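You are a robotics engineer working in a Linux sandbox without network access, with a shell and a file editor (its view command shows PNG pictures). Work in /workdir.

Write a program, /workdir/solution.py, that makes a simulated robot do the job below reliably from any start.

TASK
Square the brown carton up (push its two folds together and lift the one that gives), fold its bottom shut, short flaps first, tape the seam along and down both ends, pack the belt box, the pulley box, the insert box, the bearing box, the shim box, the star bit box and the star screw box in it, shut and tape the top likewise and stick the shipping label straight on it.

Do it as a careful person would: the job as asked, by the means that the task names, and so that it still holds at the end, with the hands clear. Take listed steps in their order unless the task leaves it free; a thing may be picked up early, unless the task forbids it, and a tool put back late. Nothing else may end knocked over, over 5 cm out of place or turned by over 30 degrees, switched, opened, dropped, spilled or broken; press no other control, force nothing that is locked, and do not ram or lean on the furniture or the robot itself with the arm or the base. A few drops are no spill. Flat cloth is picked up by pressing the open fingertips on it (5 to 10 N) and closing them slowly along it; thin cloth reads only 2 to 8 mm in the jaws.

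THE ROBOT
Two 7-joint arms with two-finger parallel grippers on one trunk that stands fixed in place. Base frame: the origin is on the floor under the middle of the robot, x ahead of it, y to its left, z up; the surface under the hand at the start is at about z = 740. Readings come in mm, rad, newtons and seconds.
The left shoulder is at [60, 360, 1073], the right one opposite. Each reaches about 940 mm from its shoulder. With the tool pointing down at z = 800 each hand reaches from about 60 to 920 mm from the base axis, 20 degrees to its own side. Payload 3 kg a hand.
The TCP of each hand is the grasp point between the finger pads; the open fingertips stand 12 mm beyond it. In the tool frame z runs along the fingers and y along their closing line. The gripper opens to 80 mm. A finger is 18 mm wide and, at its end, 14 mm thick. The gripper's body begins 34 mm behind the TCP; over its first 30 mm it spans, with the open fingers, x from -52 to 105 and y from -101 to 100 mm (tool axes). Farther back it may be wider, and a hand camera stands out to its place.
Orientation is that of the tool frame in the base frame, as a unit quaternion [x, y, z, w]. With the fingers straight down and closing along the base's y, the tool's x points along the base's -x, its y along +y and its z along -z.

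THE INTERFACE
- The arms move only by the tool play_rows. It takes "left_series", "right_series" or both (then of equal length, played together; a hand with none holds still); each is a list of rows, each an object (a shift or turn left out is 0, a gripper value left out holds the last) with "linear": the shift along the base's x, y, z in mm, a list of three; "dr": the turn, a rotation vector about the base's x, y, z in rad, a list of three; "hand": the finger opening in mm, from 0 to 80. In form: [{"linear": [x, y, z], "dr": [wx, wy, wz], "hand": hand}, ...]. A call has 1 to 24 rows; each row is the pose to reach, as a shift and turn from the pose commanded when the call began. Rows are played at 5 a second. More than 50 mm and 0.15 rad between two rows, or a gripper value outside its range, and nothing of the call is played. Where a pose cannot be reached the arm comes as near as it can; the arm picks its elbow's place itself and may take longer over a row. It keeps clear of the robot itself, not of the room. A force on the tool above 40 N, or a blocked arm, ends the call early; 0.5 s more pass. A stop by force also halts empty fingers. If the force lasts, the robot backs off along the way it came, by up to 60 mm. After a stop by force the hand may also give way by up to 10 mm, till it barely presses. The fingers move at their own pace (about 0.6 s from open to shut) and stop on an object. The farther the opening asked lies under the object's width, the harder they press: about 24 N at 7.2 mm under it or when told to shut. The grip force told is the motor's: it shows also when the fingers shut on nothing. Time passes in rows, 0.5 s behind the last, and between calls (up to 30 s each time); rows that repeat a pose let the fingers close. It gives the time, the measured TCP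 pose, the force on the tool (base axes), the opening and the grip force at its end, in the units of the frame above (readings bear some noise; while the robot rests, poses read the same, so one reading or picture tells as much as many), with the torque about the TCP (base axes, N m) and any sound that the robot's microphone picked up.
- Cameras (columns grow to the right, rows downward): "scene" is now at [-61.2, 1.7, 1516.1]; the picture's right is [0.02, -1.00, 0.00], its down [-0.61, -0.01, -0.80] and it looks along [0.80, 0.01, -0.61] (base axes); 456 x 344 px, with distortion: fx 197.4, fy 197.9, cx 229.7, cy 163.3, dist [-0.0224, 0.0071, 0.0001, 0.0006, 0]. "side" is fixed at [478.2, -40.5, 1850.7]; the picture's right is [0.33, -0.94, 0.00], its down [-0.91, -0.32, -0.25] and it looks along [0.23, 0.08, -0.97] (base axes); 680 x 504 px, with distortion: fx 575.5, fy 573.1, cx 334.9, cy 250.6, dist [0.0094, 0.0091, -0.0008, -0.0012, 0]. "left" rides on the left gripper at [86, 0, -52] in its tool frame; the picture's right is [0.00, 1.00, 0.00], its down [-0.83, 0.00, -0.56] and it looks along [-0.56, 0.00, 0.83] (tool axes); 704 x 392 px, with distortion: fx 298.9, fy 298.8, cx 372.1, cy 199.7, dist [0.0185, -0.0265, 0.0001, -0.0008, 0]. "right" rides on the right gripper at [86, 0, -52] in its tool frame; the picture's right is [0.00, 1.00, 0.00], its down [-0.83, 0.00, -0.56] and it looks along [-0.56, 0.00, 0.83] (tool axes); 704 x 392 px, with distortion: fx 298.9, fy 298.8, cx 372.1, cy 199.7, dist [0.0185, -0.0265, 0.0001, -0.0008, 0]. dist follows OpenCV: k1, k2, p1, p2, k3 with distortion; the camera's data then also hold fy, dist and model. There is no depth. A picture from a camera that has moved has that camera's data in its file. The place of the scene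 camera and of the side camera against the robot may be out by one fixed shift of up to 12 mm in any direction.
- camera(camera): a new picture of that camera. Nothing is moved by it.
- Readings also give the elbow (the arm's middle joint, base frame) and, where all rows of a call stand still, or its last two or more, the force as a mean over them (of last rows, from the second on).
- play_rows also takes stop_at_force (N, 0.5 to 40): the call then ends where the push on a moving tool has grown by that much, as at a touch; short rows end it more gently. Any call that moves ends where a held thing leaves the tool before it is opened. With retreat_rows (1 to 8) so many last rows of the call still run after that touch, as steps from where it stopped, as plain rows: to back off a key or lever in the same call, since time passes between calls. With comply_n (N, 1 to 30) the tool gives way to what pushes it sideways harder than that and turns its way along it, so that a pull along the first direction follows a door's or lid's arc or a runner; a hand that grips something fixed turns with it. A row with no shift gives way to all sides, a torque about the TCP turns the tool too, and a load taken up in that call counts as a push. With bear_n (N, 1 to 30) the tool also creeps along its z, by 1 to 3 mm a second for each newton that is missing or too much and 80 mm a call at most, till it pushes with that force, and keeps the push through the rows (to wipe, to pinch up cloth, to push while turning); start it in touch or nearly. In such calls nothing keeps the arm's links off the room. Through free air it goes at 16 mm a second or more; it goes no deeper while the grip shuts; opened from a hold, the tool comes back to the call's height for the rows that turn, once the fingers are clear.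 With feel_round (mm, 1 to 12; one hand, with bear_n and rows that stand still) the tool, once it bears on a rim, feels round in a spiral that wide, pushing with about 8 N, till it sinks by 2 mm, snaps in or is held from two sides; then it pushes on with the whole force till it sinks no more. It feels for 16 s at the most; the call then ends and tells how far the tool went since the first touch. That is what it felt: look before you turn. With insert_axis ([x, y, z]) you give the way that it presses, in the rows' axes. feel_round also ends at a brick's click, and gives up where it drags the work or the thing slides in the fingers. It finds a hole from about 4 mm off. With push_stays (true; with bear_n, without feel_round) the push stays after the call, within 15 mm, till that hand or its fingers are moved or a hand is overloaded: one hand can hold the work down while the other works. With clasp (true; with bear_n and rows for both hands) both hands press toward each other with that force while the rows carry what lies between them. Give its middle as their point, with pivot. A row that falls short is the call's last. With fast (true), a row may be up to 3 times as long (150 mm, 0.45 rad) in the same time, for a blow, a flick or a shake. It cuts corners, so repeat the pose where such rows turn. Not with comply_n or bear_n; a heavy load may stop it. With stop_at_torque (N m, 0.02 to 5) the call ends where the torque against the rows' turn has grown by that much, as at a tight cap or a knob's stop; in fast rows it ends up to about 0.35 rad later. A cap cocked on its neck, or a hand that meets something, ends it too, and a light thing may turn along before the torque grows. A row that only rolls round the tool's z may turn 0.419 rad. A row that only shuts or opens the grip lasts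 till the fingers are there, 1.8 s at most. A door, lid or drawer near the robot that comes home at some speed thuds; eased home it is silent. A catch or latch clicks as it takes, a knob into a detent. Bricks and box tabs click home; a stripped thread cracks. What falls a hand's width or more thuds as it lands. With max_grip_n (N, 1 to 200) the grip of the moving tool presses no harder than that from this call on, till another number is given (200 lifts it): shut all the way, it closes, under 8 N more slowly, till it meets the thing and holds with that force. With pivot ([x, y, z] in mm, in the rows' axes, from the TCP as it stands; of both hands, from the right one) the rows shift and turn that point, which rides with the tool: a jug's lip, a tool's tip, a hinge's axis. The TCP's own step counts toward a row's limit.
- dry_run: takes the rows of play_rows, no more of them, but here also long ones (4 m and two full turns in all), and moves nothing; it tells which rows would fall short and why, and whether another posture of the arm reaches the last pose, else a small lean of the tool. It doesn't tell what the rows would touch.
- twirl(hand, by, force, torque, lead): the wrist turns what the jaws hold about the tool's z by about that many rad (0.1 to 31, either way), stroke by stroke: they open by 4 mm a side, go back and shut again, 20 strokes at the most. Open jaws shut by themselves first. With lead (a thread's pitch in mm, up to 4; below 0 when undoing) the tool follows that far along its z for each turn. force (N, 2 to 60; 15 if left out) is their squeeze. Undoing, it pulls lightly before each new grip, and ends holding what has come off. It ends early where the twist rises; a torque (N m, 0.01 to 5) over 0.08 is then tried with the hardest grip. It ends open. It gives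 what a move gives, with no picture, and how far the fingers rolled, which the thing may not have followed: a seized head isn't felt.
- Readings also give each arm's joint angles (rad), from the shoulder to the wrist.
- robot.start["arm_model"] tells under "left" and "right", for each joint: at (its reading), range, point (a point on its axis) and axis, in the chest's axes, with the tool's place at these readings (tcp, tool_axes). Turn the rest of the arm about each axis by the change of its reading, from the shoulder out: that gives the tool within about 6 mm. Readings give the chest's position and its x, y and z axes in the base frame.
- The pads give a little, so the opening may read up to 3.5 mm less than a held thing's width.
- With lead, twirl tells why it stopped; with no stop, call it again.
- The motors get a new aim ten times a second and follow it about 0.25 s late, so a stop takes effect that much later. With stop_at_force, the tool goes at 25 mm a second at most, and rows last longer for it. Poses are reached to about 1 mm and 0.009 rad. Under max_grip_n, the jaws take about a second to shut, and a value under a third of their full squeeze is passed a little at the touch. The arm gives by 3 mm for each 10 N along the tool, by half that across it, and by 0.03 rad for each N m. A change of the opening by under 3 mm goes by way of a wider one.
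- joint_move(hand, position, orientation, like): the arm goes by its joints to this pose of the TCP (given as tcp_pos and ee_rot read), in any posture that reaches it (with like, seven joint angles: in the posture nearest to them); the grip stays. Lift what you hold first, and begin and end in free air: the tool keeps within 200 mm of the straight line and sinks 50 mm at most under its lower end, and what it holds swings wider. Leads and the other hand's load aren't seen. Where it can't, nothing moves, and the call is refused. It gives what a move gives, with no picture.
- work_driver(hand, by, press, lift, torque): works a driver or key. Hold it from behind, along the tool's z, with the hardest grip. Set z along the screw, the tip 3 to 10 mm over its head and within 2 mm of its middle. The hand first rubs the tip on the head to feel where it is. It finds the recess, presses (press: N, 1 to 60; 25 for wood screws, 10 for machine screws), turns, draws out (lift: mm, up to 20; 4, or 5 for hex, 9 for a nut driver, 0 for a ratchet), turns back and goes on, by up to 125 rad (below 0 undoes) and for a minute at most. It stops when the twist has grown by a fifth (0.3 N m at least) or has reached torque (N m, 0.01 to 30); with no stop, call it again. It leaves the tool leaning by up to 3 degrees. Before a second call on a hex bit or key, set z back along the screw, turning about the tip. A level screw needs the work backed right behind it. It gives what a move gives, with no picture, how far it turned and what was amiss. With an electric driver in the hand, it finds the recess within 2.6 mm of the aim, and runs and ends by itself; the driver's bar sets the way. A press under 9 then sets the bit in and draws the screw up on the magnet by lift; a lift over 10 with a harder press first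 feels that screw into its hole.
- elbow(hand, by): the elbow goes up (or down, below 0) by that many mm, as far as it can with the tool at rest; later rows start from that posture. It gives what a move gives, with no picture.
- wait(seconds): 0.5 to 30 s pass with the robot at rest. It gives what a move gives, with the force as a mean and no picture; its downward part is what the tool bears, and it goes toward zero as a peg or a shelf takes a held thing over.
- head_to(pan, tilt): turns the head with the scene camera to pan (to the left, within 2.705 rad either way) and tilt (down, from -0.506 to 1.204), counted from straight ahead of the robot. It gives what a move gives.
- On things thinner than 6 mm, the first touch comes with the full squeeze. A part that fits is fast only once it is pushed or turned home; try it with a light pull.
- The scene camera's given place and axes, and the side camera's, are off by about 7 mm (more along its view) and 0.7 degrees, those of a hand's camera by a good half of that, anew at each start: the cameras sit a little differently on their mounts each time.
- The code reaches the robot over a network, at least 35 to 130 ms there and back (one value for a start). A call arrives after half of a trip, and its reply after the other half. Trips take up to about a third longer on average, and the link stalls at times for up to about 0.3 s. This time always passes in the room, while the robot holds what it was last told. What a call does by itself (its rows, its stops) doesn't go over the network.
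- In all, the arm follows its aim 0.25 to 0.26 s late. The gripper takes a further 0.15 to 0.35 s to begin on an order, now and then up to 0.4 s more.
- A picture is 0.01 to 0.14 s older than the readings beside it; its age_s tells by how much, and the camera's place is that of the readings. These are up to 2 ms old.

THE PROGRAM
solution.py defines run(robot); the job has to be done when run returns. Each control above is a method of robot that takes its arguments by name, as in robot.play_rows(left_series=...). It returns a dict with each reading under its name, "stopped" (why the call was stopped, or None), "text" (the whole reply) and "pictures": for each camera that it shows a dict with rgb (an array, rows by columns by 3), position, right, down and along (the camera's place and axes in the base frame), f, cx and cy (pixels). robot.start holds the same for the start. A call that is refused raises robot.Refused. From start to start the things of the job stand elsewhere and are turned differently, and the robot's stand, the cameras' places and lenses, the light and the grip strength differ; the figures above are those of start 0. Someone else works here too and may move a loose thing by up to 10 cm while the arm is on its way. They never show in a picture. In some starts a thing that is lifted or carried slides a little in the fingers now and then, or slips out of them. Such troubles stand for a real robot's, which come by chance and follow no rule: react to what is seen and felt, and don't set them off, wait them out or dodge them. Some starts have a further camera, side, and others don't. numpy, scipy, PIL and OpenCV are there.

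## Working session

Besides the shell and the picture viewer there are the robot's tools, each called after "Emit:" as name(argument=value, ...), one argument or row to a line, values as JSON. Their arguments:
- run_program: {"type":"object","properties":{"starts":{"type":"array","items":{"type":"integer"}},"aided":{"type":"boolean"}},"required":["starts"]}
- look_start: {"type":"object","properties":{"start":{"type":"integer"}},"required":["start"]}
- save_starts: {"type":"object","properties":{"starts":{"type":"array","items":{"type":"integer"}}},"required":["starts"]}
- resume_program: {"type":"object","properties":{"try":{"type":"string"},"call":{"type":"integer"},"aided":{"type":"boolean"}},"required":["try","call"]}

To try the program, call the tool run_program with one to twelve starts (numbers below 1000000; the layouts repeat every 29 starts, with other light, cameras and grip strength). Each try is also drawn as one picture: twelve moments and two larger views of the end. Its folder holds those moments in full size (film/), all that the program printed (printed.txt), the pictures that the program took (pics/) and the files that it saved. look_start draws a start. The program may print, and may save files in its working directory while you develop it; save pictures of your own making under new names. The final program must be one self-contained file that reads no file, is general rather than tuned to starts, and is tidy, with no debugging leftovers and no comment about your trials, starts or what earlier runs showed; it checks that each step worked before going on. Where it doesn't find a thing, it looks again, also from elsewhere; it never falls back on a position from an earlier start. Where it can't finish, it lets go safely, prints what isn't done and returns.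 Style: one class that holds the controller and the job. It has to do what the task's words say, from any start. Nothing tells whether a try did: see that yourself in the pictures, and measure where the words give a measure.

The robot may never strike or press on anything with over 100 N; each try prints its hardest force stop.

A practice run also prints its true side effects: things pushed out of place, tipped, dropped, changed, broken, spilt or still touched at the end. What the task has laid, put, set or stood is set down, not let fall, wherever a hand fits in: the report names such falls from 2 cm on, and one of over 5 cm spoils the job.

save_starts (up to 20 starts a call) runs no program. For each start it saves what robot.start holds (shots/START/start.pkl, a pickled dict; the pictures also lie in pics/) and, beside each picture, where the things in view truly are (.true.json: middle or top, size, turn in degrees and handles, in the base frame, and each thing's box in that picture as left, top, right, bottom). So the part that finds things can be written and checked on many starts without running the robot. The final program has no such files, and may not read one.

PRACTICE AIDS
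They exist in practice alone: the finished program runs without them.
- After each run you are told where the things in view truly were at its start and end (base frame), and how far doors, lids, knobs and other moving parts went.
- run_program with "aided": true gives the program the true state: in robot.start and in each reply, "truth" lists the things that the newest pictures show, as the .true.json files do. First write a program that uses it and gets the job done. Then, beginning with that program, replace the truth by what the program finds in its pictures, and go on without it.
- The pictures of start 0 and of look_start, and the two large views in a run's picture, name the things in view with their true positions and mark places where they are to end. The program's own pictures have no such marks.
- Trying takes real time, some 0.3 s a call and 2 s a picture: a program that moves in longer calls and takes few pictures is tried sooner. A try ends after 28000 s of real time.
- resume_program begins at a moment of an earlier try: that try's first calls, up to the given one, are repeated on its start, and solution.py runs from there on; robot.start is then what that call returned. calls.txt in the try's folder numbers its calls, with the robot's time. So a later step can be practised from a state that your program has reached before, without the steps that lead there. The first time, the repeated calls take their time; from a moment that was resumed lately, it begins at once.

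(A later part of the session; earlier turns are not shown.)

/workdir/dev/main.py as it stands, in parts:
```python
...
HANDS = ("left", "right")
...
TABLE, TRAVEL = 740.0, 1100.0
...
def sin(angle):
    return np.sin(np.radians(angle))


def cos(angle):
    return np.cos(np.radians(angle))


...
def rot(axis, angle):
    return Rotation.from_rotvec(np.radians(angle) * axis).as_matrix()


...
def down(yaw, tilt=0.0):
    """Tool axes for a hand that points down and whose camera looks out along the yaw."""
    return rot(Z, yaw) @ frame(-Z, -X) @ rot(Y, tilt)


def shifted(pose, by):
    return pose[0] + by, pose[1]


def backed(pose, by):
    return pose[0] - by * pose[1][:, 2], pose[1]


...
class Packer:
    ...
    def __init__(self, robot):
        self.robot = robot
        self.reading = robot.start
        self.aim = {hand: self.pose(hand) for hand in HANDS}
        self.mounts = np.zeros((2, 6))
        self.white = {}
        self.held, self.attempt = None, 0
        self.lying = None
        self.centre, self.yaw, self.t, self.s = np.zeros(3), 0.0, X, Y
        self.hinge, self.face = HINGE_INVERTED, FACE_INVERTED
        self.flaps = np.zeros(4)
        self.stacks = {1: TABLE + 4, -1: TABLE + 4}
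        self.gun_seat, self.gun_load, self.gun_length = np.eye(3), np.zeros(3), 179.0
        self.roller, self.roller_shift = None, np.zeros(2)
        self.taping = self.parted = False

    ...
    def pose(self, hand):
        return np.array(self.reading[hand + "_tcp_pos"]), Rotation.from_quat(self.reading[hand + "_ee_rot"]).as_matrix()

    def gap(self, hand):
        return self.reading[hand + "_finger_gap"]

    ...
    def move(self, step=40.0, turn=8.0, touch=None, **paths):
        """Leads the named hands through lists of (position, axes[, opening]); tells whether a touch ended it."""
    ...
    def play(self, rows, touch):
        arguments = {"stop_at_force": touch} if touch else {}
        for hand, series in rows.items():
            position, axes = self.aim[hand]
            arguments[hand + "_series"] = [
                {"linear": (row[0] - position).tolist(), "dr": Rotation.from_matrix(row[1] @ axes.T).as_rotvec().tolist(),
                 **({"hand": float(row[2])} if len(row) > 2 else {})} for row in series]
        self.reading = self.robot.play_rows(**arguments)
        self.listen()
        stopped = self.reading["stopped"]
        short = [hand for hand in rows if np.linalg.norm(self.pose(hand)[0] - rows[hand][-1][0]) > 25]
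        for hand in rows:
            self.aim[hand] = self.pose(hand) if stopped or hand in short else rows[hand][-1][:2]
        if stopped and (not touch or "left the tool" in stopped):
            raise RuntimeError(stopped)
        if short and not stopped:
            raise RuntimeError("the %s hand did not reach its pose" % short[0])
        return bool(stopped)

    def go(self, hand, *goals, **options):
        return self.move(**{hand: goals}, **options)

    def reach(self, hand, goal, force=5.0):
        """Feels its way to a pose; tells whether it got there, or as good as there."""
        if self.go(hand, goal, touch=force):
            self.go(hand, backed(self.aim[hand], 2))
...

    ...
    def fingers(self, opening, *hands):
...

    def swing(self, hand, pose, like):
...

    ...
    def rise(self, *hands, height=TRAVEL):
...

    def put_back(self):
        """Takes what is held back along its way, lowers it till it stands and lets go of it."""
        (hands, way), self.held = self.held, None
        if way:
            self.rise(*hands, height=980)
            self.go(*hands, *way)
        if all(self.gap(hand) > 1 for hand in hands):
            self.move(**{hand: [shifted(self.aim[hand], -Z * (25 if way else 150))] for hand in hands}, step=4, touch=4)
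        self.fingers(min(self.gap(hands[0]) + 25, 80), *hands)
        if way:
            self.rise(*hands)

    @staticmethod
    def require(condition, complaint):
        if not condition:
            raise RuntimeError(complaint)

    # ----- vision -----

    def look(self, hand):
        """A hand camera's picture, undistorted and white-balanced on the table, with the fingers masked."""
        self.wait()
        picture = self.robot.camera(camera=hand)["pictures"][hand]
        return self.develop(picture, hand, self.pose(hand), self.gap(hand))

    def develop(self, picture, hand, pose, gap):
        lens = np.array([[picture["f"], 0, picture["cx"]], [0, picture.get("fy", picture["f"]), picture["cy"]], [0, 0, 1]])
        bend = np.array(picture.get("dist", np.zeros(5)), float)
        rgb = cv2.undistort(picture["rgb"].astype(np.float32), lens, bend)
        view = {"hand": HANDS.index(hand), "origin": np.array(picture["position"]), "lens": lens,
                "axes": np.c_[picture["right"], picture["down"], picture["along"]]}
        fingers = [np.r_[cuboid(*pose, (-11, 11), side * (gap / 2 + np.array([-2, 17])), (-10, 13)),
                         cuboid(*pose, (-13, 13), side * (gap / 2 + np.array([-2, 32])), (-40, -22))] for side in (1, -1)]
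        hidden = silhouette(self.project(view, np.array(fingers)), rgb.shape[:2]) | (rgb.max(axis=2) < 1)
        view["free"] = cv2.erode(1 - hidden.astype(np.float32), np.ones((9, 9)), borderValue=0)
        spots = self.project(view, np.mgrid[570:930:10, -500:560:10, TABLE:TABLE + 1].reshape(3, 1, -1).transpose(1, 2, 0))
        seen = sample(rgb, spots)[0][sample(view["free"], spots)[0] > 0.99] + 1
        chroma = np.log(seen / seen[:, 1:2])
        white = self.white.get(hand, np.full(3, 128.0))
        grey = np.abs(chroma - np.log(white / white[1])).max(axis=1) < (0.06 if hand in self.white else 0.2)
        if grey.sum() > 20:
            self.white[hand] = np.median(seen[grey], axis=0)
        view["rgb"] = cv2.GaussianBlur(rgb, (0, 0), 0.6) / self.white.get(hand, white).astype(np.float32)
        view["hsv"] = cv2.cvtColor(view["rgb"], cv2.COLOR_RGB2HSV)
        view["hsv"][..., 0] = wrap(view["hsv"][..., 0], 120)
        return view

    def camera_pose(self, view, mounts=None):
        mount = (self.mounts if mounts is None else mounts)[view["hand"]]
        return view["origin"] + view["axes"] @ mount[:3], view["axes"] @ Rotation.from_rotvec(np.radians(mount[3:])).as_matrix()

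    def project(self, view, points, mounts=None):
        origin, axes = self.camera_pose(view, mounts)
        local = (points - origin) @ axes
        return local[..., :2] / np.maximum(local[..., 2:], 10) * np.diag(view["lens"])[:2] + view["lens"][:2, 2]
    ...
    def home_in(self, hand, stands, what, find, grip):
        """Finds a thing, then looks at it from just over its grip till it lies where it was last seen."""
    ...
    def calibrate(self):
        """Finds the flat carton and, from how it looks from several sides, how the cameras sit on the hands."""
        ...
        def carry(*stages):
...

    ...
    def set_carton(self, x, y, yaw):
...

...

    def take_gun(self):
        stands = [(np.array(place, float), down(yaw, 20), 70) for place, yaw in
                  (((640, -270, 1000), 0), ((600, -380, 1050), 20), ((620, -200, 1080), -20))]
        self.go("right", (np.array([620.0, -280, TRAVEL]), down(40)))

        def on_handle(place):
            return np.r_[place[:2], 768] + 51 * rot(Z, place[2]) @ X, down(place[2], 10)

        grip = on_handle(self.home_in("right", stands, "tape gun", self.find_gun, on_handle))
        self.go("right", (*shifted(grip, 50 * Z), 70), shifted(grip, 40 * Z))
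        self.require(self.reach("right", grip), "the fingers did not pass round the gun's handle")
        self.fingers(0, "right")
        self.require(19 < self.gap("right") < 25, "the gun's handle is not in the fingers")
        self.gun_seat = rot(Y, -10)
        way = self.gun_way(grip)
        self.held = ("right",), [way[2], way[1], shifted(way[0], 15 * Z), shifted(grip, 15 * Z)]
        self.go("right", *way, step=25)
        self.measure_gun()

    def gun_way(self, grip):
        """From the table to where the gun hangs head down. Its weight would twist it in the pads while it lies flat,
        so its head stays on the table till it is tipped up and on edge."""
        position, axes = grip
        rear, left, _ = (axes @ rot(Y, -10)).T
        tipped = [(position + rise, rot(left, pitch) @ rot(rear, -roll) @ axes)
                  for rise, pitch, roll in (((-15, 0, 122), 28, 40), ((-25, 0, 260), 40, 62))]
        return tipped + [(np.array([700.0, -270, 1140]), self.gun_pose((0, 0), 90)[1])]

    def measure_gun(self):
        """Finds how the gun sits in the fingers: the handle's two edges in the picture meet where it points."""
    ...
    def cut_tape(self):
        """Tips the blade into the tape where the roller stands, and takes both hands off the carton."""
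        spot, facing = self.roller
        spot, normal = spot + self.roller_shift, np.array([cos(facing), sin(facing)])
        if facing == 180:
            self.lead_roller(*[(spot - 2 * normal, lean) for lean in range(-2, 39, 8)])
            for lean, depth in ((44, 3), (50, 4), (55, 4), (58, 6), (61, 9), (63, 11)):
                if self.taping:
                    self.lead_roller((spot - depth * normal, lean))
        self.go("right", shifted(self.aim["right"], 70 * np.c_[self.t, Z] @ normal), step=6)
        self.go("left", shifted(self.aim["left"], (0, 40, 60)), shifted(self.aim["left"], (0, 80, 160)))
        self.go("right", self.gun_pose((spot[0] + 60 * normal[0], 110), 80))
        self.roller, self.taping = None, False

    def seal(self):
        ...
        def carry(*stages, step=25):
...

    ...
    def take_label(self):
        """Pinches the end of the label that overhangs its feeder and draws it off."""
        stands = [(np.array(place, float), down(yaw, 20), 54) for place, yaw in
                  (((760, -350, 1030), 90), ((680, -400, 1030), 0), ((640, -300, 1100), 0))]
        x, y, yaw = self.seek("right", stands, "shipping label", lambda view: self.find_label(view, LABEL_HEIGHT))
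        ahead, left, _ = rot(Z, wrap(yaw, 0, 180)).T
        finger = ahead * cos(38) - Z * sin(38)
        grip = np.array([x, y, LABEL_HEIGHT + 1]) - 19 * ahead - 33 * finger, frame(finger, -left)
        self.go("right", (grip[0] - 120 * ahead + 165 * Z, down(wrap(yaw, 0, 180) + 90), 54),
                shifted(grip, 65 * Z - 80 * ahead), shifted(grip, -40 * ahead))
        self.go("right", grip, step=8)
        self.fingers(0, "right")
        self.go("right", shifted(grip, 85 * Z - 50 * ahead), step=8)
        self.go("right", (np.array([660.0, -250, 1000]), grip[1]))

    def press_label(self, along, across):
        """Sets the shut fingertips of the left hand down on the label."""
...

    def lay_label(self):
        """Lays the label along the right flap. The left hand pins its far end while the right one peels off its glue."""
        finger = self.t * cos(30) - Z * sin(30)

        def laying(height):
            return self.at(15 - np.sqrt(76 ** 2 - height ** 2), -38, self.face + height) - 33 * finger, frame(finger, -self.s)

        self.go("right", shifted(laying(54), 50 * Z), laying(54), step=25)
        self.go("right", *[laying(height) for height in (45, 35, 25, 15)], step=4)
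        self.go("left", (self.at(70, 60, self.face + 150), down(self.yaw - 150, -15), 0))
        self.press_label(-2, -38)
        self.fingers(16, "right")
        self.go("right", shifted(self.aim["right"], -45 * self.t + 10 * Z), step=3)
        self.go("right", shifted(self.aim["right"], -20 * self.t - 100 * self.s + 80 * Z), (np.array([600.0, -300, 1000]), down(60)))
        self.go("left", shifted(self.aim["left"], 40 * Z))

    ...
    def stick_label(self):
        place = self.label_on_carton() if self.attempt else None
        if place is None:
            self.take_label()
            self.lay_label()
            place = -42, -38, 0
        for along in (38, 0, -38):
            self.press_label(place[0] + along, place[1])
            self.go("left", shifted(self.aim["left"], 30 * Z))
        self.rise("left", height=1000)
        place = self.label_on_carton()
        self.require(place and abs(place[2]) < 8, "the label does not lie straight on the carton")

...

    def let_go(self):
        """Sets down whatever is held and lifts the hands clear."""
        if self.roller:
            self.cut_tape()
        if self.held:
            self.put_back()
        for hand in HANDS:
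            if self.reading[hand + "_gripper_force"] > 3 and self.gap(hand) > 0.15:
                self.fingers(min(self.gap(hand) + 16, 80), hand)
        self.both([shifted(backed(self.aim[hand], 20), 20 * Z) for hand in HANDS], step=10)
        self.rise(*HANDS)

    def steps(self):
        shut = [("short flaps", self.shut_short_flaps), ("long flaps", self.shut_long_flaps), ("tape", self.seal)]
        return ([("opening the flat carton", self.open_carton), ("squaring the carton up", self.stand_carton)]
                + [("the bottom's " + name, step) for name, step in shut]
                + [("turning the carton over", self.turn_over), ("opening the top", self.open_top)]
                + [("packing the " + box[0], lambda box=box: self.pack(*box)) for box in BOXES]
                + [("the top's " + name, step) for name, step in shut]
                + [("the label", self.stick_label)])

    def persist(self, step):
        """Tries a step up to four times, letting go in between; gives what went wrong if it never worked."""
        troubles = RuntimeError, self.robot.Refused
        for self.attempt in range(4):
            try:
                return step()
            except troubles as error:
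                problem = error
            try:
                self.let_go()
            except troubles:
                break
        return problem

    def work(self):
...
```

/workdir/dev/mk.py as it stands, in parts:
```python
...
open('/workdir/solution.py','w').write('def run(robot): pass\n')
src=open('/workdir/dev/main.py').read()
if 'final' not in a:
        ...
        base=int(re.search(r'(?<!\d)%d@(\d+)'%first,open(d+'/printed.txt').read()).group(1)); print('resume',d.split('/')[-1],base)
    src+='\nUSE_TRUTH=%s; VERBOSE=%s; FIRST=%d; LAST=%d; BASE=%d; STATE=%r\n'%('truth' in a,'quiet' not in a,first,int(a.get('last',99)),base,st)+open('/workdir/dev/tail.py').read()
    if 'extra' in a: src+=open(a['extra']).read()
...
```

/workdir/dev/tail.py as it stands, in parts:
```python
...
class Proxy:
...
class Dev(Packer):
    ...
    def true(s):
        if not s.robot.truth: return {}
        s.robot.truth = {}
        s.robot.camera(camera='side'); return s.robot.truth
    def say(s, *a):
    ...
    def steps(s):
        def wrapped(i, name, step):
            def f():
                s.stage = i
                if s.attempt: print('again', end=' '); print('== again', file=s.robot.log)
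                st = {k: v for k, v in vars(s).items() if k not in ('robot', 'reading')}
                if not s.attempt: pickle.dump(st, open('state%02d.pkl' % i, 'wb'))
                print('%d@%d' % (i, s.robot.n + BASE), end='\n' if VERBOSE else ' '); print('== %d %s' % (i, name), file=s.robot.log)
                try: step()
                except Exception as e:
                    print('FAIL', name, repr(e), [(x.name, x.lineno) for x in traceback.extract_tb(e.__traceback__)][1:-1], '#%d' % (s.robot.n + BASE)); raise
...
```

```bash
cd /workdir; python3 - <<'E'
s=open('dev/main.py').read()
def rep(a,b,n=1):
    global s
    assert s.count(a)==n,(a,s.count(a)); s=s.replace(a,b)
rep("self.press_label(-2, -38)","self.press_label(2, -38)")
rep("place = -42, -38, 0","place = -36, -38, 0")
rep('''                shifted(grip, 65 * Z - 80 * ahead), shifted(grip, -40 * ahead))
        self.go("right", grip, step=8)
''','''                shifted(grip, 65 * Z - 80 * ahead))
        self.require(self.reach("right", shifted(grip, -40 * ahead)) and self.reach("right", grip), "the fingers did not get to the label")
''')
a=s.index("    def take_gun(self):"); b=s.index("    def gun_way(self")
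s=s[:a]+'''    @staticmethod
    def on_handle(place, ahead=51):
        return np.r_[place[:2], 768] + ahead * rot(Z, place[2]) @ X, down(place[2], 10)

    def grip_handle(self, grip):
        """Grips the handle of the lying gun; tells whether the hand had room to get there."""
        self.go("right", (*shifted(grip, 50 * Z), 70), shifted(grip, 40 * Z))
        if not self.reach("right", grip):
            self.go("right", shifted(grip, 50 * Z))
            return False
        self.fingers(0, "right")
        self.require(19 < self.gap("right") < 25, "the gun's handle is not in the fingers")
        return True

    def take_gun(self):
        """Picks the gun up close to its head; with too little room there, it is first drawn back by its handle's end."""
        stands = [(np.array(place, float), down(yaw, 20), 70) for place, yaw in
                  (((640, -270, 1000), 0), ((600, -380, 1050), 20), ((620, -200, 1080), -20))]
        self.go("right", (np.array([620.0, -280, TRAVEL]), down(40)))
        place = self.home_in("right", stands, "tape gun", self.find_gun, self.on_handle)
        if not self.grip_handle(self.on_handle(place)):
            self.require(self.grip_handle(self.on_handle(place, -15)), "the fingers did not pass round the gun's handle")
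            place[0] -= 35
            self.go("right", self.on_handle(place, -15), step=6)
            self.fingers(70, "right")
            self.rise("right", height=820)
            self.require(self.grip_handle(self.on_handle(place)), "the hand has no room beside the gun's head")
        grip = self.on_handle(place)
        self.gun_seat = rot(Y, -10)
        way = self.gun_way(grip)
        self.held = ("right",), [way[2], way[1], shifted(way[0], 15 * Z), shifted(grip, 15 * Z)]
        self.go("right", *way, step=25)
        self.measure_gun()

'''+s[b:]
a=s.index("    def let_go(self):"); b=s.index("    def steps(self):")
s=s[:a]+'''    def open_idle_fingers(self):
        """Opens the fingers that have lost what they held, and those that pinch something they are not to carry."""
        if self.held and all(self.gap(hand) < 1 for hand in self.held[0]):
            self.held = None
        for hand in HANDS:
            if self.reading[hand + "_gripper_force"] > 3 and not (self.held and hand in self.held[0]):
                self.fingers(min(self.gap(hand) + 16, 80), hand)

    def withdraw(self):
        low = [hand for hand in HANDS if self.aim[hand][0][2] < 1030]
        if low:
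            self.move(**{hand: [shifted(backed(self.aim[hand], 20), 20 * Z)] for hand in low}, step=10)
            self.rise(*low, height=1060)

    def park(self):
        for hand, side in zip(HANDS, (1, -1)):
            self.swing(hand, (np.array([560.0, 330 * side, TRAVEL]), down(-40 * side)), (0, -0.2, 0, 2.3, 0, 1, 0))

    def let_go(self):
        """Sets down whatever is held and takes the hands clear; what goes amiss on the way is tried once more."""
        for action in (self.open_idle_fingers, self.cut_tape, self.put_back, self.withdraw, self.park):
            for _ in range(2):
                try:
                    action()
                    break
                except self.troubles:
                    continue

'''+s[b:]
rep('''        troubles = RuntimeError, self.robot.Refused
        for self.attempt in range(4):
            try:
                return step()
            except troubles as error:
                problem = error
            try:
                self.let_go()
            except troubles:
                break
        return problem
''','''        for self.attempt in range(4):
            try:
                return step()
            except self.troubles as error:
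                problem = error
            self.let_go()
        return problem
''')
rep('''        self.robot = robot
''','''        self.robot = robot
        self.troubles = RuntimeError, robot.Refused
''')
rep('''        (hands, way), self.held = self.held, None
        if way:
            self.rise(*hands, height=980)
            self.go(*hands, *way)
        if all(self.gap(hand) > 1 for hand in hands):
            self.move(**{hand: [shifted(self.aim[hand], -Z * (25 if way else 150))] for hand in hands}, step=4, touch=4)
        self.fingers(min(self.gap(hands[0]) + 25, 80), *hands)
''','''        if not self.held:
            return
        hands, way = self.held
        if way:
            self.rise(*hands, height=980)
            self.go(*hands, *way)
        self.move(**{hand: [shifted(self.aim[hand], -Z * (25 if way else 150))] for hand in hands}, step=4, touch=4)
        self.fingers(min(self.gap(hands[0]) + 25, 80), *hands)
        self.held = None
''')
rep('''        if stopped and (not touch or "left the tool" in stopped):
            raise RuntimeError(stopped)
''','''        if stopped and "left the tool" in stopped:
            self.held = None
            raise RuntimeError(stopped)
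        if stopped and not touch:
            raise RuntimeError(stopped)
''')
rep('''        if self.held and all(self.gap(hand) < 1 for hand in self.held[0]):
            self.held = None
''','''        if self.held and all(self.gap(hand) < 1 for hand in self.held[0]):
            self.held = None
''')
rep('''        spot, facing = self.roller
        spot, normal = spot + self.roller_shift, np.array([cos(facing), sin(facing)])
''','''        if not self.roller:
            return
        (spot, facing), self.roller = self.roller, None
        spot, normal = spot + self.roller_shift, np.array([cos(facing), sin(facing)])
''')
rep('''        self.roller, self.taping = None, False
''','''        self.taping = False
''')
open('dev/main.py','w').write(s)
t=open('dev/tail.py').read()
t=t.replace("('robot', 'reading')","('robot', 'reading', 'troubles')")
open('dev/tail.py','w').write(t)
E
cat > dev/x5.py <<'E'

def run(robot):
    s = Dev(Proxy(robot)); s.stage=4
    s.calibrate(); s.set_carton(653,-21,-24); s.rise(*HANDS); s.go('left',(np.array([600.,300,1100]),down(-90)))
    for i in range(2):
        s.take_gun(); s.put_back(); print(s.true().get('red tape gun'))
    s.let_go(); print(s.reading['left_joint angles'],s.reading['right_joint angles'],s.pose('left')[0],s.pose('right')[0])
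    s.take_label(); s.go('right',(np.array([660.,-250,1000]),s.aim['right'][1]))
E
python3 dev/mk.py extra=dev/x5.py
```

```text
(no output)
```

Emit:
run_program(
  starts=[3],
  aided=true,
)

```text
start 3: the program ran to its end; ended at 132 s after 86 calls; force stops 0; side effects: pk label is still touched; picture: runs/087_start3/film.png
truly, at the start (base frame, mm): brown carton middle [653.0, 141.0, 742.0], turned -78.0 degrees; belt box middle [735.0, 332.0, 754.0], turned -92.0 degrees; brown carton inside top [610.0, 132.0, 823.0], turned -78.0 degrees; pulley box middle [810.0, 327.0, 755.0], turned -100.0 degrees; insert box middle [637.0, 314.0, 751.0], turned -99.0 degrees; bearing box middle [648.0, 459.0, 754.0], turned -97.0 degrees; shim box middle [885.0, 427.0, 750.0], turned -105.0 degrees; star bit box middle [804.0, 414.0, 750.0], turned -122.0 degrees; star screw box middle [737.0, 419.0, 751.0], turned -96.0 degrees; shipping label middle [757.0, -399.0, 815.0], turned -118.0 degrees; brown carton back bottom flap middle [596.0, -34.0, 751.0], turned to 0.0 degrees (shut 90.0, open 0.0); brown carton back wall middle [686.0, -15.0, 751.0], turned to 178.0 degrees (shut 90.0, open 0.0); brown carton front bottom flap middle [564.0, 123.0, 742.0], turned to 0.0 degrees (shut 90.0, open 0.0); brown carton back top flap middle [775.0, 3.0, 751.0], turned to 0.0 degrees (shut 90.0, open 0.0); brown carton left bottom flap middle [561.0, 153.0, 748.0], turned to 0.0 degrees (shut 90.0, open 0.0); brown carton left wall middle [647.0, 171.0, 748.0], turned to 2.0 degrees (shut 90.0, open 0.0)
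truly, at the end (base frame, mm): belt box middle [735.0, 332.0, 754.0], turned -92.0 degrees; brown carton inside top [610.0, 132.0, 823.0], turned -78.0 degrees; pulley box middle [810.0, 327.0, 755.0], turned -100.0 degrees; insert box middle [637.0, 314.0, 751.0], turned -99.0 degrees; bearing box middle [648.0, 459.0, 754.0], turned -97.0 degrees; shim box middle [885.0, 427.0, 750.0], turned -105.0 degrees; star bit box middle [804.0, 414.0, 750.0], turned -122.0 degrees; star screw box middle [737.0, 419.0, 751.0], turned -96.0 degrees; shipping label middle [688.0, -267.0, 963.0], turned -119.0 degrees; red tape gun middle [711.0, -246.0, 769.0], turned 2.0 degrees; label feeder middle [780.0, -412.0, 777.0], turned -118.0 degrees; brown carton right bottom flap middle [606.0, -63.0, 745.0], turned to -0.0 degrees (shut 90.0, open 0.0); brown carton right wall middle [692.0, -45.0, 745.0], turned to 2.0 degrees (shut 90.0, open 0.0); brown carton back bottom flap middle [596.0, -34.0, 751.0], turned to 0.0 degrees (shut 90.0, open 0.0); brown carton back wall middle [686.0, -15.0, 751.0], turned to 178.0 degrees (shut 90.0, open 0.0); brown carton right top flap middle [777.0, -27.0, 745.0], turned to -0.0 degrees (shut 90.0, open 0.0)
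truly, parts that move: brown carton back bottom flap turns from 90 (shut) to 0 (open) degrees: 0 at the start, 0 to 0 on the way, 0 at the end; brown carton back wall turns from 90 (shut) to 0 (open) degrees: 178 at the start, 178 to 178 on the way, 178 at the end; brown carton front bottom flap turns from 90 (shut) to 0 (open) degrees: 0 at the start, 0 to 0 on the way, 0 at the end; brown carton back top flap turns from 90 (shut) to 0 (open) degrees: 0 at the start, 0 to 0 on the way, 0 at the end; brown carton left bottom flap turns from 90 (shut) to 0 (open) degrees: 0 at the start, 0 to 0 on the way, 0 at the end; brown carton left wall turns from 90 (shut) to 0 (open) degrees: 2 at the start, 2 to 2 on the way, 2 at the end; brown carton left top flap turns from 90 (shut) to 0 (open) degrees: 0 at the start, 0 to 0 on the way, 0 at the end; brown carton front top flap turns from 90 (shut) to 0 (open) degrees: 0 at the start, 0 to 0 on the way, 0 at the end
  lying v6 [652.  140.3 -78.    2.1] err [-2.  -1.1 -0.   0.1] m0.71 [-2.8 -0.1  3.5 -0.1  0.5  0.1  1.5  6.5  8.8  0.1  0.4  0.3]
  red tape gun v7 [ 656.5 -262.7    2. ] err [-0.5 -1.4  0. ] m0.96
  red tape gun v8 [ 657.9 -262.8    1.9] err [ 0.9 -1.5 -0.1] m0.93
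  seat droop -0.2 twist -0.1 [-34.6  17.8  -2.2]
{'name': 'red tape gun', 'centre': [709.0, -244.0, 769.0], 'size': [307.0, 125.0, 58.0], 'yaw': 2.0, 'tilt': 0, 'foot_top_z': [740.0, 798.0], 'handles': [[616.0, -265.0, 769.0]]}
  red tape gun v10 [ 621.9 -266.4    2.1] err [-0.1 -2.1  0.1] m0.96
  red tape gun v11 [ 622.7 -266.3    2. ] err [ 0.7 -2.  -0. ] m0.92
  seat droop -0.2 twist -0.2 [-37.5  17.   -2.3]
{'name': 'red tape gun', 'centre': [711.0, -246.0, 769.0], 'size': [307.0, 125.0, 58.0], 'yaw': 2.0, 'tilt': 0, 'foot_top_z': [740.0, 798.0], 'handles': [[618.0, -266.0, 769.0]]}
[0.288, -0.164, -0.218, 2.176, -0.037, 1.129, -0.613] [0.281, -0.166, -0.209, 2.18, -0.042, 1.122, -0.611] [ 559.8  329.8 1099.9] [ 559.8 -330.3 1100. ]
  shipping label v13 [ 757.  -398.8  151.8] err [ 0.   0.2 -0.2] m0.96
```

```bash
cd /workdir; python3 - <<'E'
t=open('dev/tail.py').read()
t=t.replace("s.robot.camera(camera='side'); return s.robot.truth","""try: s.robot.camera(camera='side')
        except s.robot.Refused: s.robot.camera(camera='scene')
        return s.robot.truth""")
open('dev/tail.py','w').write(t)
E
python3 dev/mk.py quiet; cp dev/main.py dev/main_088.py
```

```text
(no output)
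```

Emit:
run_program(
  starts=[29,30,31,32,33,34,35,36,58,60,61,62],
  aided=true,
)

```text
start 29: the program ran to its end; ended at 686 s after 390 calls; force stops 0; side effects: none; picture: runs/088_start29/film.png
truly, at the start (base frame, mm): brown carton middle [679.0, 139.0, 742.0], turned -76.0 degrees; belt box middle [710.0, 320.0, 754.0], turned -92.0 degrees; brown carton inside top [635.0, 128.0, 823.0], turned -76.0 degrees; pulley box middle [809.0, 323.0, 755.0], turned -88.0 degrees; insert box middle [632.0, 320.0, 751.0], turned -75.0 degrees; bearing box middle [608.0, 424.0, 754.0], turned -93.0 degrees; shim box middle [876.0, 266.0, 750.0], turned -94.0 degrees; star bit box middle [792.0, 470.0, 750.0], turned -62.0 degrees; star screw box middle [713.0, 413.0, 751.0], turned -67.0 degrees; shipping label middle [810.0, -419.0, 815.0], turned -85.0 degrees; brown carton back bottom flap middle [629.0, -38.0, 751.0], turned to 0.0 degrees (shut 90.0, open 0.0); brown carton front bottom flap middle [590.0, 117.0, 742.0], turned to 0.0 degrees (shut 90.0, open 0.0); brown carton left bottom flap middle [586.0, 147.0, 748.0], turned to 0.0 degrees (shut 90.0, open 0.0); brown carton back wall middle [718.0, -16.0, 751.0], turned to 178.0 degrees (shut 90.0, open 0.0); brown carton left wall middle [671.0, 169.0, 748.0], turned to 2.0 degrees (shut 90.0, open 0.0); brown carton back top flap middle [806.0, 7.0, 751.0], turned to 0.0 degrees (shut 90.0, open 0.0)
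truly, at the end (base frame, mm): brown carton middle [645.0, -92.0, 792.0], turned 163.0 degrees; belt box middle [656.0, -43.0, 757.0], turned 73.0 degrees; brown carton inside top [668.0, -14.0, 748.0], turned 163.0 degrees; pulley box middle [680.0, 28.0, 759.0], turned -107.0 degrees; insert box middle [656.0, -50.0, 782.0], turned 74.0 degrees; bearing box middle [671.0, 201.0, 762.0], turned 84.0 degrees; shim box middle [876.0, 266.0, 750.0], turned -94.0 degrees; star bit box middle [792.0, 470.0, 750.0], turned -62.0 degrees; star screw box middle [713.0, 413.0, 751.0], turned -67.0 degrees; shipping label middle [810.0, -419.0, 815.0], turned -85.0 degrees; brown carton front top flap middle [635.0, -123.0, 868.0], turned to -51.3 degrees (shut 90.0, open 0.0); brown carton back top flap middle [700.0, 96.0, 868.0], turned to -52.3 degrees (shut 90.0, open 0.0); brown carton right top flap middle [527.0, 28.0, 860.0], turned to -59.3 degrees (shut 90.0, open 0.0); red tape gun middle [744.0, -241.0, 769.0], turned 2.0 degrees; brown carton left top flap middle [787.0, -50.0, 878.0], turned to -18.8 degrees (shut 90.0, open 0.0); brown carton back wall middle [690.0, 65.0, 793.0], turned to 90.6 degrees (shut 90.0, open 0.0)
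truly, parts that move: brown carton back bottom flap turns from 90 (shut) to 0 (open) degrees: 0 at the start, -41.2 to 90.3 on the way, 89.9 at the end; brown carton front bottom flap turns from 90 (shut) to 0 (open) degrees: 0 at the start, -43.2 to 90.3 on the way, 90 at the end; brown carton left bottom flap turns from 90 (shut) to 0 (open) degrees: 0 at the start, -6.8 to 94.7 on the way, 89.7 at the end; brown carton back wall turns from 90 (shut) to 0 (open) degrees: 178 at the start, 45 to 178 on the way, 90.6 at the end; brown carton left wall turns from 90 (shut) to 0 (open) degrees: 2 at the start, 2 to 135 on the way, 89.4 at the end; brown carton back top flap turns from 90 (shut) to 0 (open) degrees: 0 at the start, -89.4 to 1.7 on the way, -52.3 at the end; brown carton left top flap turns from 90 (shut) to 0 (open) degrees: 0 at the start, -36.6 to 0 on the way, -18.8 at the end; brown carton front top flap turns from 90 (shut) to 0 (open) degrees: 0 at the start, -88.6 to 1 on the way, -51.3 at the end
0@0 1@57 2@79 3@108 4@127 5@214 6@239 7@269 8@286 9@302 10@319   #331 pack:1038 ['heard: thud', 'stopped in row 19 (left hand): the held thing left the tool; the commanded pose is now the measured one']
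FAIL packing the bearing box RuntimeError('stopped in row 19 (left hand): the held thing left the tool; the commanded pose is now the measured one') [('<lambda>', 1145), ('pack', 1038), ('go', 257), ('move', 230)] #331
again 10@336 FAIL packing the bearing box RuntimeError('the bearing box was not found') [('<lambda>', 1145), ('pack', 1025), ('home_in', 446)] #352
again 10@354 FAIL packing the bearing box RuntimeError('the bearing box was not found') [('<lambda>', 1145), ('pack', 1025), ('home_in', 446)] #370
again 10@372 FAIL packing the bearing box RuntimeError('the bearing box was not found') [('<lambda>', 1145), ('pack', 1025), ('home_in', 446)] #388
Stopped: the bearing box was not found. Not done: packing the bearing box, packing the shim box, packing the star bit box, packing the star screw box, the top's short flaps, the top's long flaps, the top's tape, the label.
100@390

start 30: the program ran to its end; ended at 1030 s after 566 calls; force stops 0; side effects: none; picture: runs/088_start30/film.png
truly, at the start (base frame, mm): brown carton middle [668.0, 97.0, 742.0], turned -91.0 degrees; belt box middle [726.0, 313.0, 754.0], turned -77.0 degrees; brown carton inside top [623.0, 98.0, 823.0], turned -91.0 degrees; pulley box middle [816.0, 326.0, 755.0], turned -87.0 degrees; insert box middle [619.0, 280.0, 751.0], turned -105.0 degrees; bearing box middle [601.0, 445.0, 754.0], turned -100.0 degrees; shim box middle [912.0, 330.0, 750.0], turned -75.0 degrees; star bit box middle [831.0, 425.0, 750.0], turned -91.0 degrees; star screw box middle [720.0, 464.0, 751.0], turned -80.0 degrees; shipping label middle [852.0, -417.0, 815.0], turned -106.0 degrees; brown carton back wall middle [666.0, -63.0, 751.0], turned to 178.0 degrees (shut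 90.0, open 0.0); brown carton back top flap middle [758.0, -63.0, 751.0], turned to 0.0 degrees (shut 90.0, open 0.0); red tape gun middle [744.0, -241.0, 769.0], turned 2.0 degrees; brown carton back bottom flap middle [575.0, -62.0, 751.0], turned to 0.0 degrees (shut 90.0, open 0.0); brown carton left bottom flap middle [581.0, 128.0, 748.0], turned to 0.0 degrees (shut 90.0, open 0.0); brown carton front top flap middle [759.0, 96.0, 742.0], turned to 0.0 degrees (shut 90.0, open 0.0)
truly, at the end (base frame, mm): brown carton middle [640.0, -88.0, 792.0], turned 163.0 degrees; shipping label middle [608.0, -35.0, 845.0], turned -106.0 degrees; brown carton back top flap middle [674.0, 30.0, 843.0], turned to 89.8 degrees (shut 90.0, open 0.0); brown carton front top flap middle [651.0, -49.0, 843.0], turned to 90.0 degrees (shut 90.0, open 0.0); brown carton right top flap middle [594.0, 11.0, 839.0], turned to 89.7 degrees (shut 90.0, open 0.0); brown carton back wall middle [685.0, 69.0, 792.0], turned to 90.5 degrees (shut 90.0, open 0.0); brown carton left top flap middle [731.0, -30.0, 839.0], turned to 89.7 degrees (shut 90.0, open 0.0); brown carton right wall middle [555.0, 23.0, 792.0], turned to 89.5 degrees (shut 90.0, open 0.0); brown carton left wall middle [770.0, -41.0, 792.0], turned to 89.5 degrees (shut 90.0, open 0.0); red tape gun middle [748.0, -231.0, 769.0], turned 2.0 degrees
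truly, parts that move: brown carton back wall turns from 90 (shut) to 0 (open) degrees: 178 at the start, 89.9 to 178 on the way, 90.5 at the end; brown carton back top flap turns from 90 (shut) to 0 (open) degrees: 0 at the start, -89.7 to 90.3 on the way, 89.8 at the end; brown carton back bottom flap turns from 90 (shut) to 0 (open) degrees: 0 at the start, -43.2 to 90.3 on the way, 90 at the end; brown carton left bottom flap turns from 90 (shut) to 0 (open) degrees: 0 at the start, -6.6 to 95 on the way, 89.7 at the end; brown carton front top flap turns from 90 (shut) to 0 (open) degrees: 0 at the start, -89.1 to 90.3 on the way, 90 at the end; brown carton left wall turns from 90 (shut) to 0 (open) degrees: 2 at the start, 2 to 135 on the way, 89.5 at the end; brown carton front bottom flap turns from 90 (shut) to 0 (open) degrees: 0 at the start, -42.5 to 90.3 on the way, 90 at the end; brown carton left top flap turns from 90 (shut) to 0 (open) degrees: 0 at the start, -38 to 95.6 on the way, 89.7 at the end
0@0 1@57 2@79 3@108 4@127 5@214 6@239 7@269 8@286 9@305 10@322 11@338 12@362 13@378 14@395 15@413 16@434 17@516   #528 lay_label:1080 ['left hand out of reach, approached as far as the arm can: row 8 (row 8: the arm is stretched; short by 12.0 mm and 0.087 rad)']
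The carton is packed, taped and labelled.
100@566

start 31: the program ran to its end; ended at 498 s after 277 calls; force stops 1, the hardest at 42 N; side effects: none; picture: runs/088_start31/film.png
truly, at the start (base frame, mm): brown carton middle [670.0, 127.0, 742.0], turned -70.0 degrees; belt box middle [698.0, 315.0, 754.0], turned -72.0 degrees; brown carton inside top [628.0, 112.0, 823.0], turned -70.0 degrees; pulley box middle [810.0, 304.0, 755.0], turned -91.0 degrees; insert box middle [621.0, 295.0, 751.0], turned -93.0 degrees; bearing box middle [638.0, 415.0, 754.0], turned -118.0 degrees; shim box middle [900.0, 284.0, 750.0], turned -105.0 degrees; star bit box middle [835.0, 425.0, 750.0], turned -76.0 degrees; star screw box middle [724.0, 465.0, 751.0], turned -68.0 degrees; shipping label middle [885.0, -400.0, 815.0], turned -92.0 degrees; brown carton back bottom flap middle [639.0, -55.0, 751.0], turned to 0.0 degrees (shut 90.0, open 0.0); red tape gun middle [744.0, -241.0, 769.0], turned 2.0 degrees; brown carton back wall middle [725.0, -23.0, 751.0], turned to 178.0 degrees (shut 90.0, open 0.0); brown carton back top flap middle [810.0, 8.0, 751.0], turned to 0.0 degrees (shut 90.0, open 0.0); brown carton front bottom flap middle [584.0, 96.0, 742.0], turned to 0.0 degrees (shut 90.0, open 0.0); brown carton left bottom flap middle [577.0, 125.0, 748.0], turned to 0.0 degrees (shut 90.0, open 0.0)
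truly, at the end (base frame, mm): brown carton middle [622.0, -89.0, 871.0], turned -23.0 degrees; belt box middle [698.0, 315.0, 754.0], turned -72.0 degrees; brown carton inside top [654.0, -14.0, 916.0], turned -23.0 degrees; pulley box middle [810.0, 304.0, 755.0], turned -91.0 degrees; insert box middle [621.0, 295.0, 751.0], turned -93.0 degrees; bearing box middle [638.0, 415.0, 754.0], turned -118.0 degrees; shim box middle [900.0, 284.0, 750.0], turned -105.0 degrees; star bit box middle [835.0, 425.0, 750.0], turned -76.0 degrees; star screw box middle [724.0, 465.0, 751.0], turned -68.0 degrees; shipping label middle [885.0, -400.0, 815.0], turned -92.0 degrees; brown carton front bottom flap middle [638.0, -52.0, 922.0], turned to 90.1 degrees (shut 90.0, open 0.0); brown carton left bottom flap middle [590.0, 13.0, 918.0], turned to 89.8 degrees (shut 90.0, open 0.0); red tape gun middle [801.0, -354.0, 806.0], turned 161.0 degrees; brown carton back bottom flap middle [673.0, 22.0, 922.0], turned to 90.1 degrees (shut 90.0, open 0.0); brown carton right bottom flap middle [721.0, -42.0, 918.0], turned to 89.8 degrees (shut 90.0, open 0.0); brown carton back wall middle [690.0, 60.0, 871.0], turned to 91.2 degrees (shut 90.0, open 0.0)
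truly, parts that move: brown carton back bottom flap turns from 90 (shut) to 0 (open) degrees: 0 at the start, -42.7 to 90.3 on the way, 90.1 at the end; brown carton back wall turns from 90 (shut) to 0 (open) degrees: 178 at the start, 90.6 to 178 on the way, 91.2 at the end; brown carton back top flap turns from 90 (shut) to 0 (open) degrees: 0 at the start, 0 to 0.3 on the way, 0.3 at the end; brown carton front bottom flap turns from 90 (shut) to 0 (open) degrees: 0 at the start, -43.2 to 90.3 on the way, 90.1 at the end; brown carton left bottom flap turns from 90 (shut) to 0 (open) degrees: 0 at the start, -6.8 to 95 on the way, 89.8 at the end; brown carton left wall turns from 90 (shut) to 0 (open) degrees: 2 at the start, 2 to 135 on the way, 88.8 at the end; brown carton left top flap turns from 90 (shut) to 0 (open) degrees: 0 at the start, 0 to 0.1 on the way, 0.1 at the end; brown carton front top flap turns from 90 (shut) to 0 (open) degrees: 0 at the start, 0 to 0.8 on the way, 0.8 at the end
0@0   #46 lift_fold:591 ['stopped in row 10 (right hand): the force on the tool passed its limit at 42 N (the readings are from after the stop); the commanded pose is now the measured one']
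FAIL opening the flat carton RuntimeError('stopped in row 10 (right hand): the force on the tool passed its limit at 42 N (the readings are from after the stop); the commanded pose is now the measured one') [('open_carton', 603), ('lift_fold', 591), ('both', 266), ('move', 230)] #46
again 0@50 1@76 2@98 3@127 4@146   #220 put_back:297 ['heard: thud', 'stopped in row 16 (right hand): the held thing left the tool; the commanded pose is now the measured one']
FAIL the bottom's tape RuntimeError('stopped in row 16 (right hand): the held thing left the tool; the commanded pose is now the measured one') [('seal', 942), ('put_back', 297), ('go', 257), ('move', 230)] #220
again 4@223 FAIL the bottom's tape RuntimeError('the tape gun was not found') [('seal', 940), ('take_gun', 807), ('home_in', 446)] #239
again 4@241 FAIL the bottom's tape RuntimeError('the tape gun was not found') [('seal', 940), ('take_gun', 807), ('home_in', 446)] #257
again 4@259 FAIL the bottom's tape RuntimeError('the tape gun was not found') [('seal', 940), ('take_gun', 807), ('home_in', 446)] #275
Stopped: the tape gun was not found. Not done: the bottom's tape, turning the carton over, opening the top, packing the belt box, packing the pulley box, packing the insert box, packing the bearing box, packing the shim box, packing the star bit box, packing the star screw box, the top's short flaps, the top's long flaps, the top's tape, the label.
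100@277

start 32: the program ran to its end; ended at 1043 s after 564 calls; force stops 0; side effects: none; picture: runs/088_start32/film.png
truly, at the start (base frame, mm): brown carton middle [653.0, 141.0, 742.0], turned -78.0 degrees; belt box middle [735.0, 332.0, 754.0], turned -92.0 degrees; brown carton inside top [610.0, 132.0, 823.0], turned -78.0 degrees; pulley box middle [810.0, 327.0, 755.0], turned -100.0 degrees; insert box middle [637.0, 314.0, 751.0], turned -99.0 degrees; bearing box middle [648.0, 459.0, 754.0], turned -97.0 degrees; shim box middle [885.0, 427.0, 750.0], turned -105.0 degrees; star bit box middle [804.0, 414.0, 750.0], turned -122.0 degrees; star screw box middle [737.0, 419.0, 751.0], turned -96.0 degrees; shipping label middle [757.0, -399.0, 815.0], turned -118.0 degrees; brown carton back bottom flap middle [596.0, -34.0, 751.0], turned to 0.0 degrees (shut 90.0, open 0.0); brown carton back wall middle [686.0, -15.0, 751.0], turned to 178.0 degrees (shut 90.0, open 0.0); brown carton front bottom flap middle [564.0, 123.0, 742.0], turned to 0.0 degrees (shut 90.0, open 0.0); brown carton left bottom flap middle [561.0, 153.0, 748.0], turned to 0.0 degrees (shut 90.0, open 0.0); brown carton left wall middle [647.0, 171.0, 748.0], turned to 2.0 degrees (shut 90.0, open 0.0); brown carton back top flap middle [775.0, 3.0, 751.0], turned to 0.0 degrees (shut 90.0, open 0.0)
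truly, at the end (base frame, mm): brown carton middle [641.0, -89.0, 792.0], turned 163.0 degrees; shipping label middle [613.0, -35.0, 845.0], turned -107.0 degrees; brown carton back top flap middle [675.0, 29.0, 843.0], turned to 89.9 degrees (shut 90.0, open 0.0); brown carton front top flap middle [653.0, -51.0, 843.0], turned to 90.1 degrees (shut 90.0, open 0.0); brown carton right top flap middle [596.0, 10.0, 839.0], turned to 89.8 degrees (shut 90.0, open 0.0); brown carton back wall middle [687.0, 68.0, 792.0], turned to 90.6 degrees (shut 90.0, open 0.0); brown carton left top flap middle [732.0, -32.0, 839.0], turned to 89.8 degrees (shut 90.0, open 0.0); red tape gun middle [712.0, -238.0, 769.0], turned 2.0 degrees; brown carton right wall middle [557.0, 22.0, 792.0], turned to 89.4 degrees (shut 90.0, open 0.0); brown carton left wall middle [771.0, -43.0, 792.0], turned to 89.4 degrees (shut 90.0, open 0.0); label feeder middle [780.0, -411.0, 777.0], turned -119.0 degrees
truly, parts that move: brown carton back bottom flap turns from 90 (shut) to 0 (open) degrees: 0 at the start, -42.9 to 90.3 on the way, 90 at the end; brown carton back wall turns from 90 (shut) to 0 (open) degrees: 178 at the start, 90.1 to 178 on the way, 90.6 at the end; brown carton front bottom flap turns from 90 (shut) to 0 (open) degrees: 0 at the start, -43.6 to 90.3 on the way, 90 at the end; brown carton left bottom flap turns from 90 (shut) to 0 (open) degrees: 0 at the start, -7.5 to 96 on the way, 89.7 at the end; brown carton left wall turns from 90 (shut) to 0 (open) degrees: 2 at the start, 2 to 135 on the way, 89.4 at the end; brown carton back top flap turns from 90 (shut) to 0 (open) degrees: 0 at the start, -90.8 to 90.3 on the way, 89.9 at the end; brown carton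 left top flap turns from 90 (shut) to 0 (open) degrees: 0 at the start, -38.4 to 95.3 on the way, 89.8 at the end; brown carton front top flap turns from 90 (shut) to 0 (open) degrees: 0 at the start, -88.8 to 90.3 on the way, 90.1 at the end
0@0 1@57 2@79 3@108 4@127 5@221 6@246 7@276 8@293 9@309 10@326 11@342 12@359 13@375 14@392 15@410 16@431 17@514   #526 lay_label:1080 ['left hand out of reach, approached as far as the arm can: row 8 (row 8: the arm is stretched; short by 18.0 mm and 0.14 rad)']
The carton is packed, taped and labelled.
100@564

start 33: the program ran to its end; ended at 1055 s after 580 calls; force stops 0; side effects: none; picture: runs/088_start33/film.png
truly, at the start (base frame, mm): brown carton middle [711.0, 90.0, 742.0], turned -84.0 degrees; belt box middle [681.0, 300.0, 754.0], turned -77.0 degrees; brown carton inside top [667.0, 86.0, 823.0], turned -84.0 degrees; pulley box middle [803.0, 265.0, 755.0], turned -97.0 degrees; insert box middle [587.0, 284.0, 751.0], turned -77.0 degrees; bearing box middle [647.0, 447.0, 754.0], turned -102.0 degrees; shim box middle [878.0, 337.0, 750.0], turned -116.0 degrees; star bit box middle [851.0, 443.0, 750.0], turned -126.0 degrees; star screw box middle [714.0, 464.0, 751.0], turned -103.0 degrees; shipping label middle [724.0, -432.0, 815.0], turned -100.0 degrees; brown carton back bottom flap middle [636.0, -78.0, 751.0], turned to 0.0 degrees (shut 90.0, open 0.0); brown carton back wall middle [727.0, -69.0, 751.0], turned to 178.0 degrees (shut 90.0, open 0.0); brown carton front bottom flap middle [620.0, 81.0, 742.0], turned to 0.0 degrees (shut 90.0, open 0.0); brown carton left bottom flap middle [621.0, 111.0, 748.0], turned to 0.0 degrees (shut 90.0, open 0.0);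 brown carton back top flap middle [818.0, -60.0, 751.0], turned to 0.0 degrees (shut 90.0, open 0.0); brown carton left wall middle [708.0, 120.0, 748.0], turned to 2.0 degrees (shut 90.0, open 0.0)
truly, at the end (base frame, mm): brown carton middle [641.0, -93.0, 792.0], turned 164.0 degrees; shipping label middle [608.0, -38.0, 845.0], turned -107.0 degrees; brown carton back top flap middle [672.0, 26.0, 843.0], turned to 89.8 degrees (shut 90.0, open 0.0); brown carton front top flap middle [652.0, -54.0, 843.0], turned to 90.0 degrees (shut 90.0, open 0.0); brown carton right top flap middle [594.0, 7.0, 839.0], turned to 89.7 degrees (shut 90.0, open 0.0); brown carton back wall middle [683.0, 65.0, 792.0], turned to 91.3 degrees (shut 90.0, open 0.0); brown carton left top flap middle [730.0, -35.0, 839.0], turned to 89.7 degrees (shut 90.0, open 0.0); brown carton right wall middle [555.0, 18.0, 792.0], turned to 88.7 degrees (shut 90.0, open 0.0); brown carton left wall middle [770.0, -45.0, 792.0], turned to 88.7 degrees (shut 90.0, open 0.0); red tape gun middle [739.0, -214.0, 769.0], turned -14.0 degrees; label feeder middle [750.0, -436.0, 777.0], turned -100.0 degrees; leaflet middle [1087.0, 146.0, 873.0], turned -90.0 degrees
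truly, parts that move: brown carton back bottom flap turns from 90 (shut) to 0 (open) degrees: 0 at the start, -42.5 to 90.3 on the way, 90 at the end; brown carton back wall turns from 90 (shut) to 0 (open) degrees: 178 at the start, 90.7 to 178 on the way, 91.3 at the end; brown carton front bottom flap turns from 90 (shut) to 0 (open) degrees: 0 at the start, -42.7 to 90.3 on the way, 90 at the end; brown carton left bottom flap turns from 90 (shut) to 0 (open) degrees: 0 at the start, -6 to 95.5 on the way, 89.7 at the end; brown carton back top flap turns from 90 (shut) to 0 (open) degrees: 0 at the start, -89.4 to 90.3 on the way, 89.8 at the end; brown carton left wall turns from 90 (shut) to 0 (open) degrees: 2 at the start, 2 to 135 on the way, 88.7 at the end; brown carton left top flap turns from 90 (shut) to 0 (open) degrees: 0 at the start, -38.1 to 96.1 on the way, 89.7 at the end; brown carton right wall turns from 90 (shut) to 0 (open) degrees: 2 at the start, 2 to 135 on the way, 88.7 at the end
0@0 1@57 2@79 3@108 4@127 5@212 6@237 7@267 8@284 9@300 10@317 11@333 12@350 13@366 14@383 15@401 16@422   #434 take_gun:819 ['stopped in row 9 (right hand): the held thing left the tool; the commanded pose is now the measured one']
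FAIL the top's tape RuntimeError('stopped in row 9 (right hand): the held thing left the tool; the commanded pose is now the measured one') [('seal', 940), ('take_gun', 819), ('go', 257), ('move', 230)] #434
again 16@439 17@530   #542 lay_label:1080 ['left hand out of reach, approached as far as the arm can: row 8 (row 8: the arm is stretched; short by 17.0 mm and 0.122 rad)']
The carton is packed, taped and labelled.
100@580

start 34: the program ran to its end; ended at 1061 s after 590 calls; force stops 1, the hardest at 41 N; side effects: none; picture: runs/088_start34/film.png
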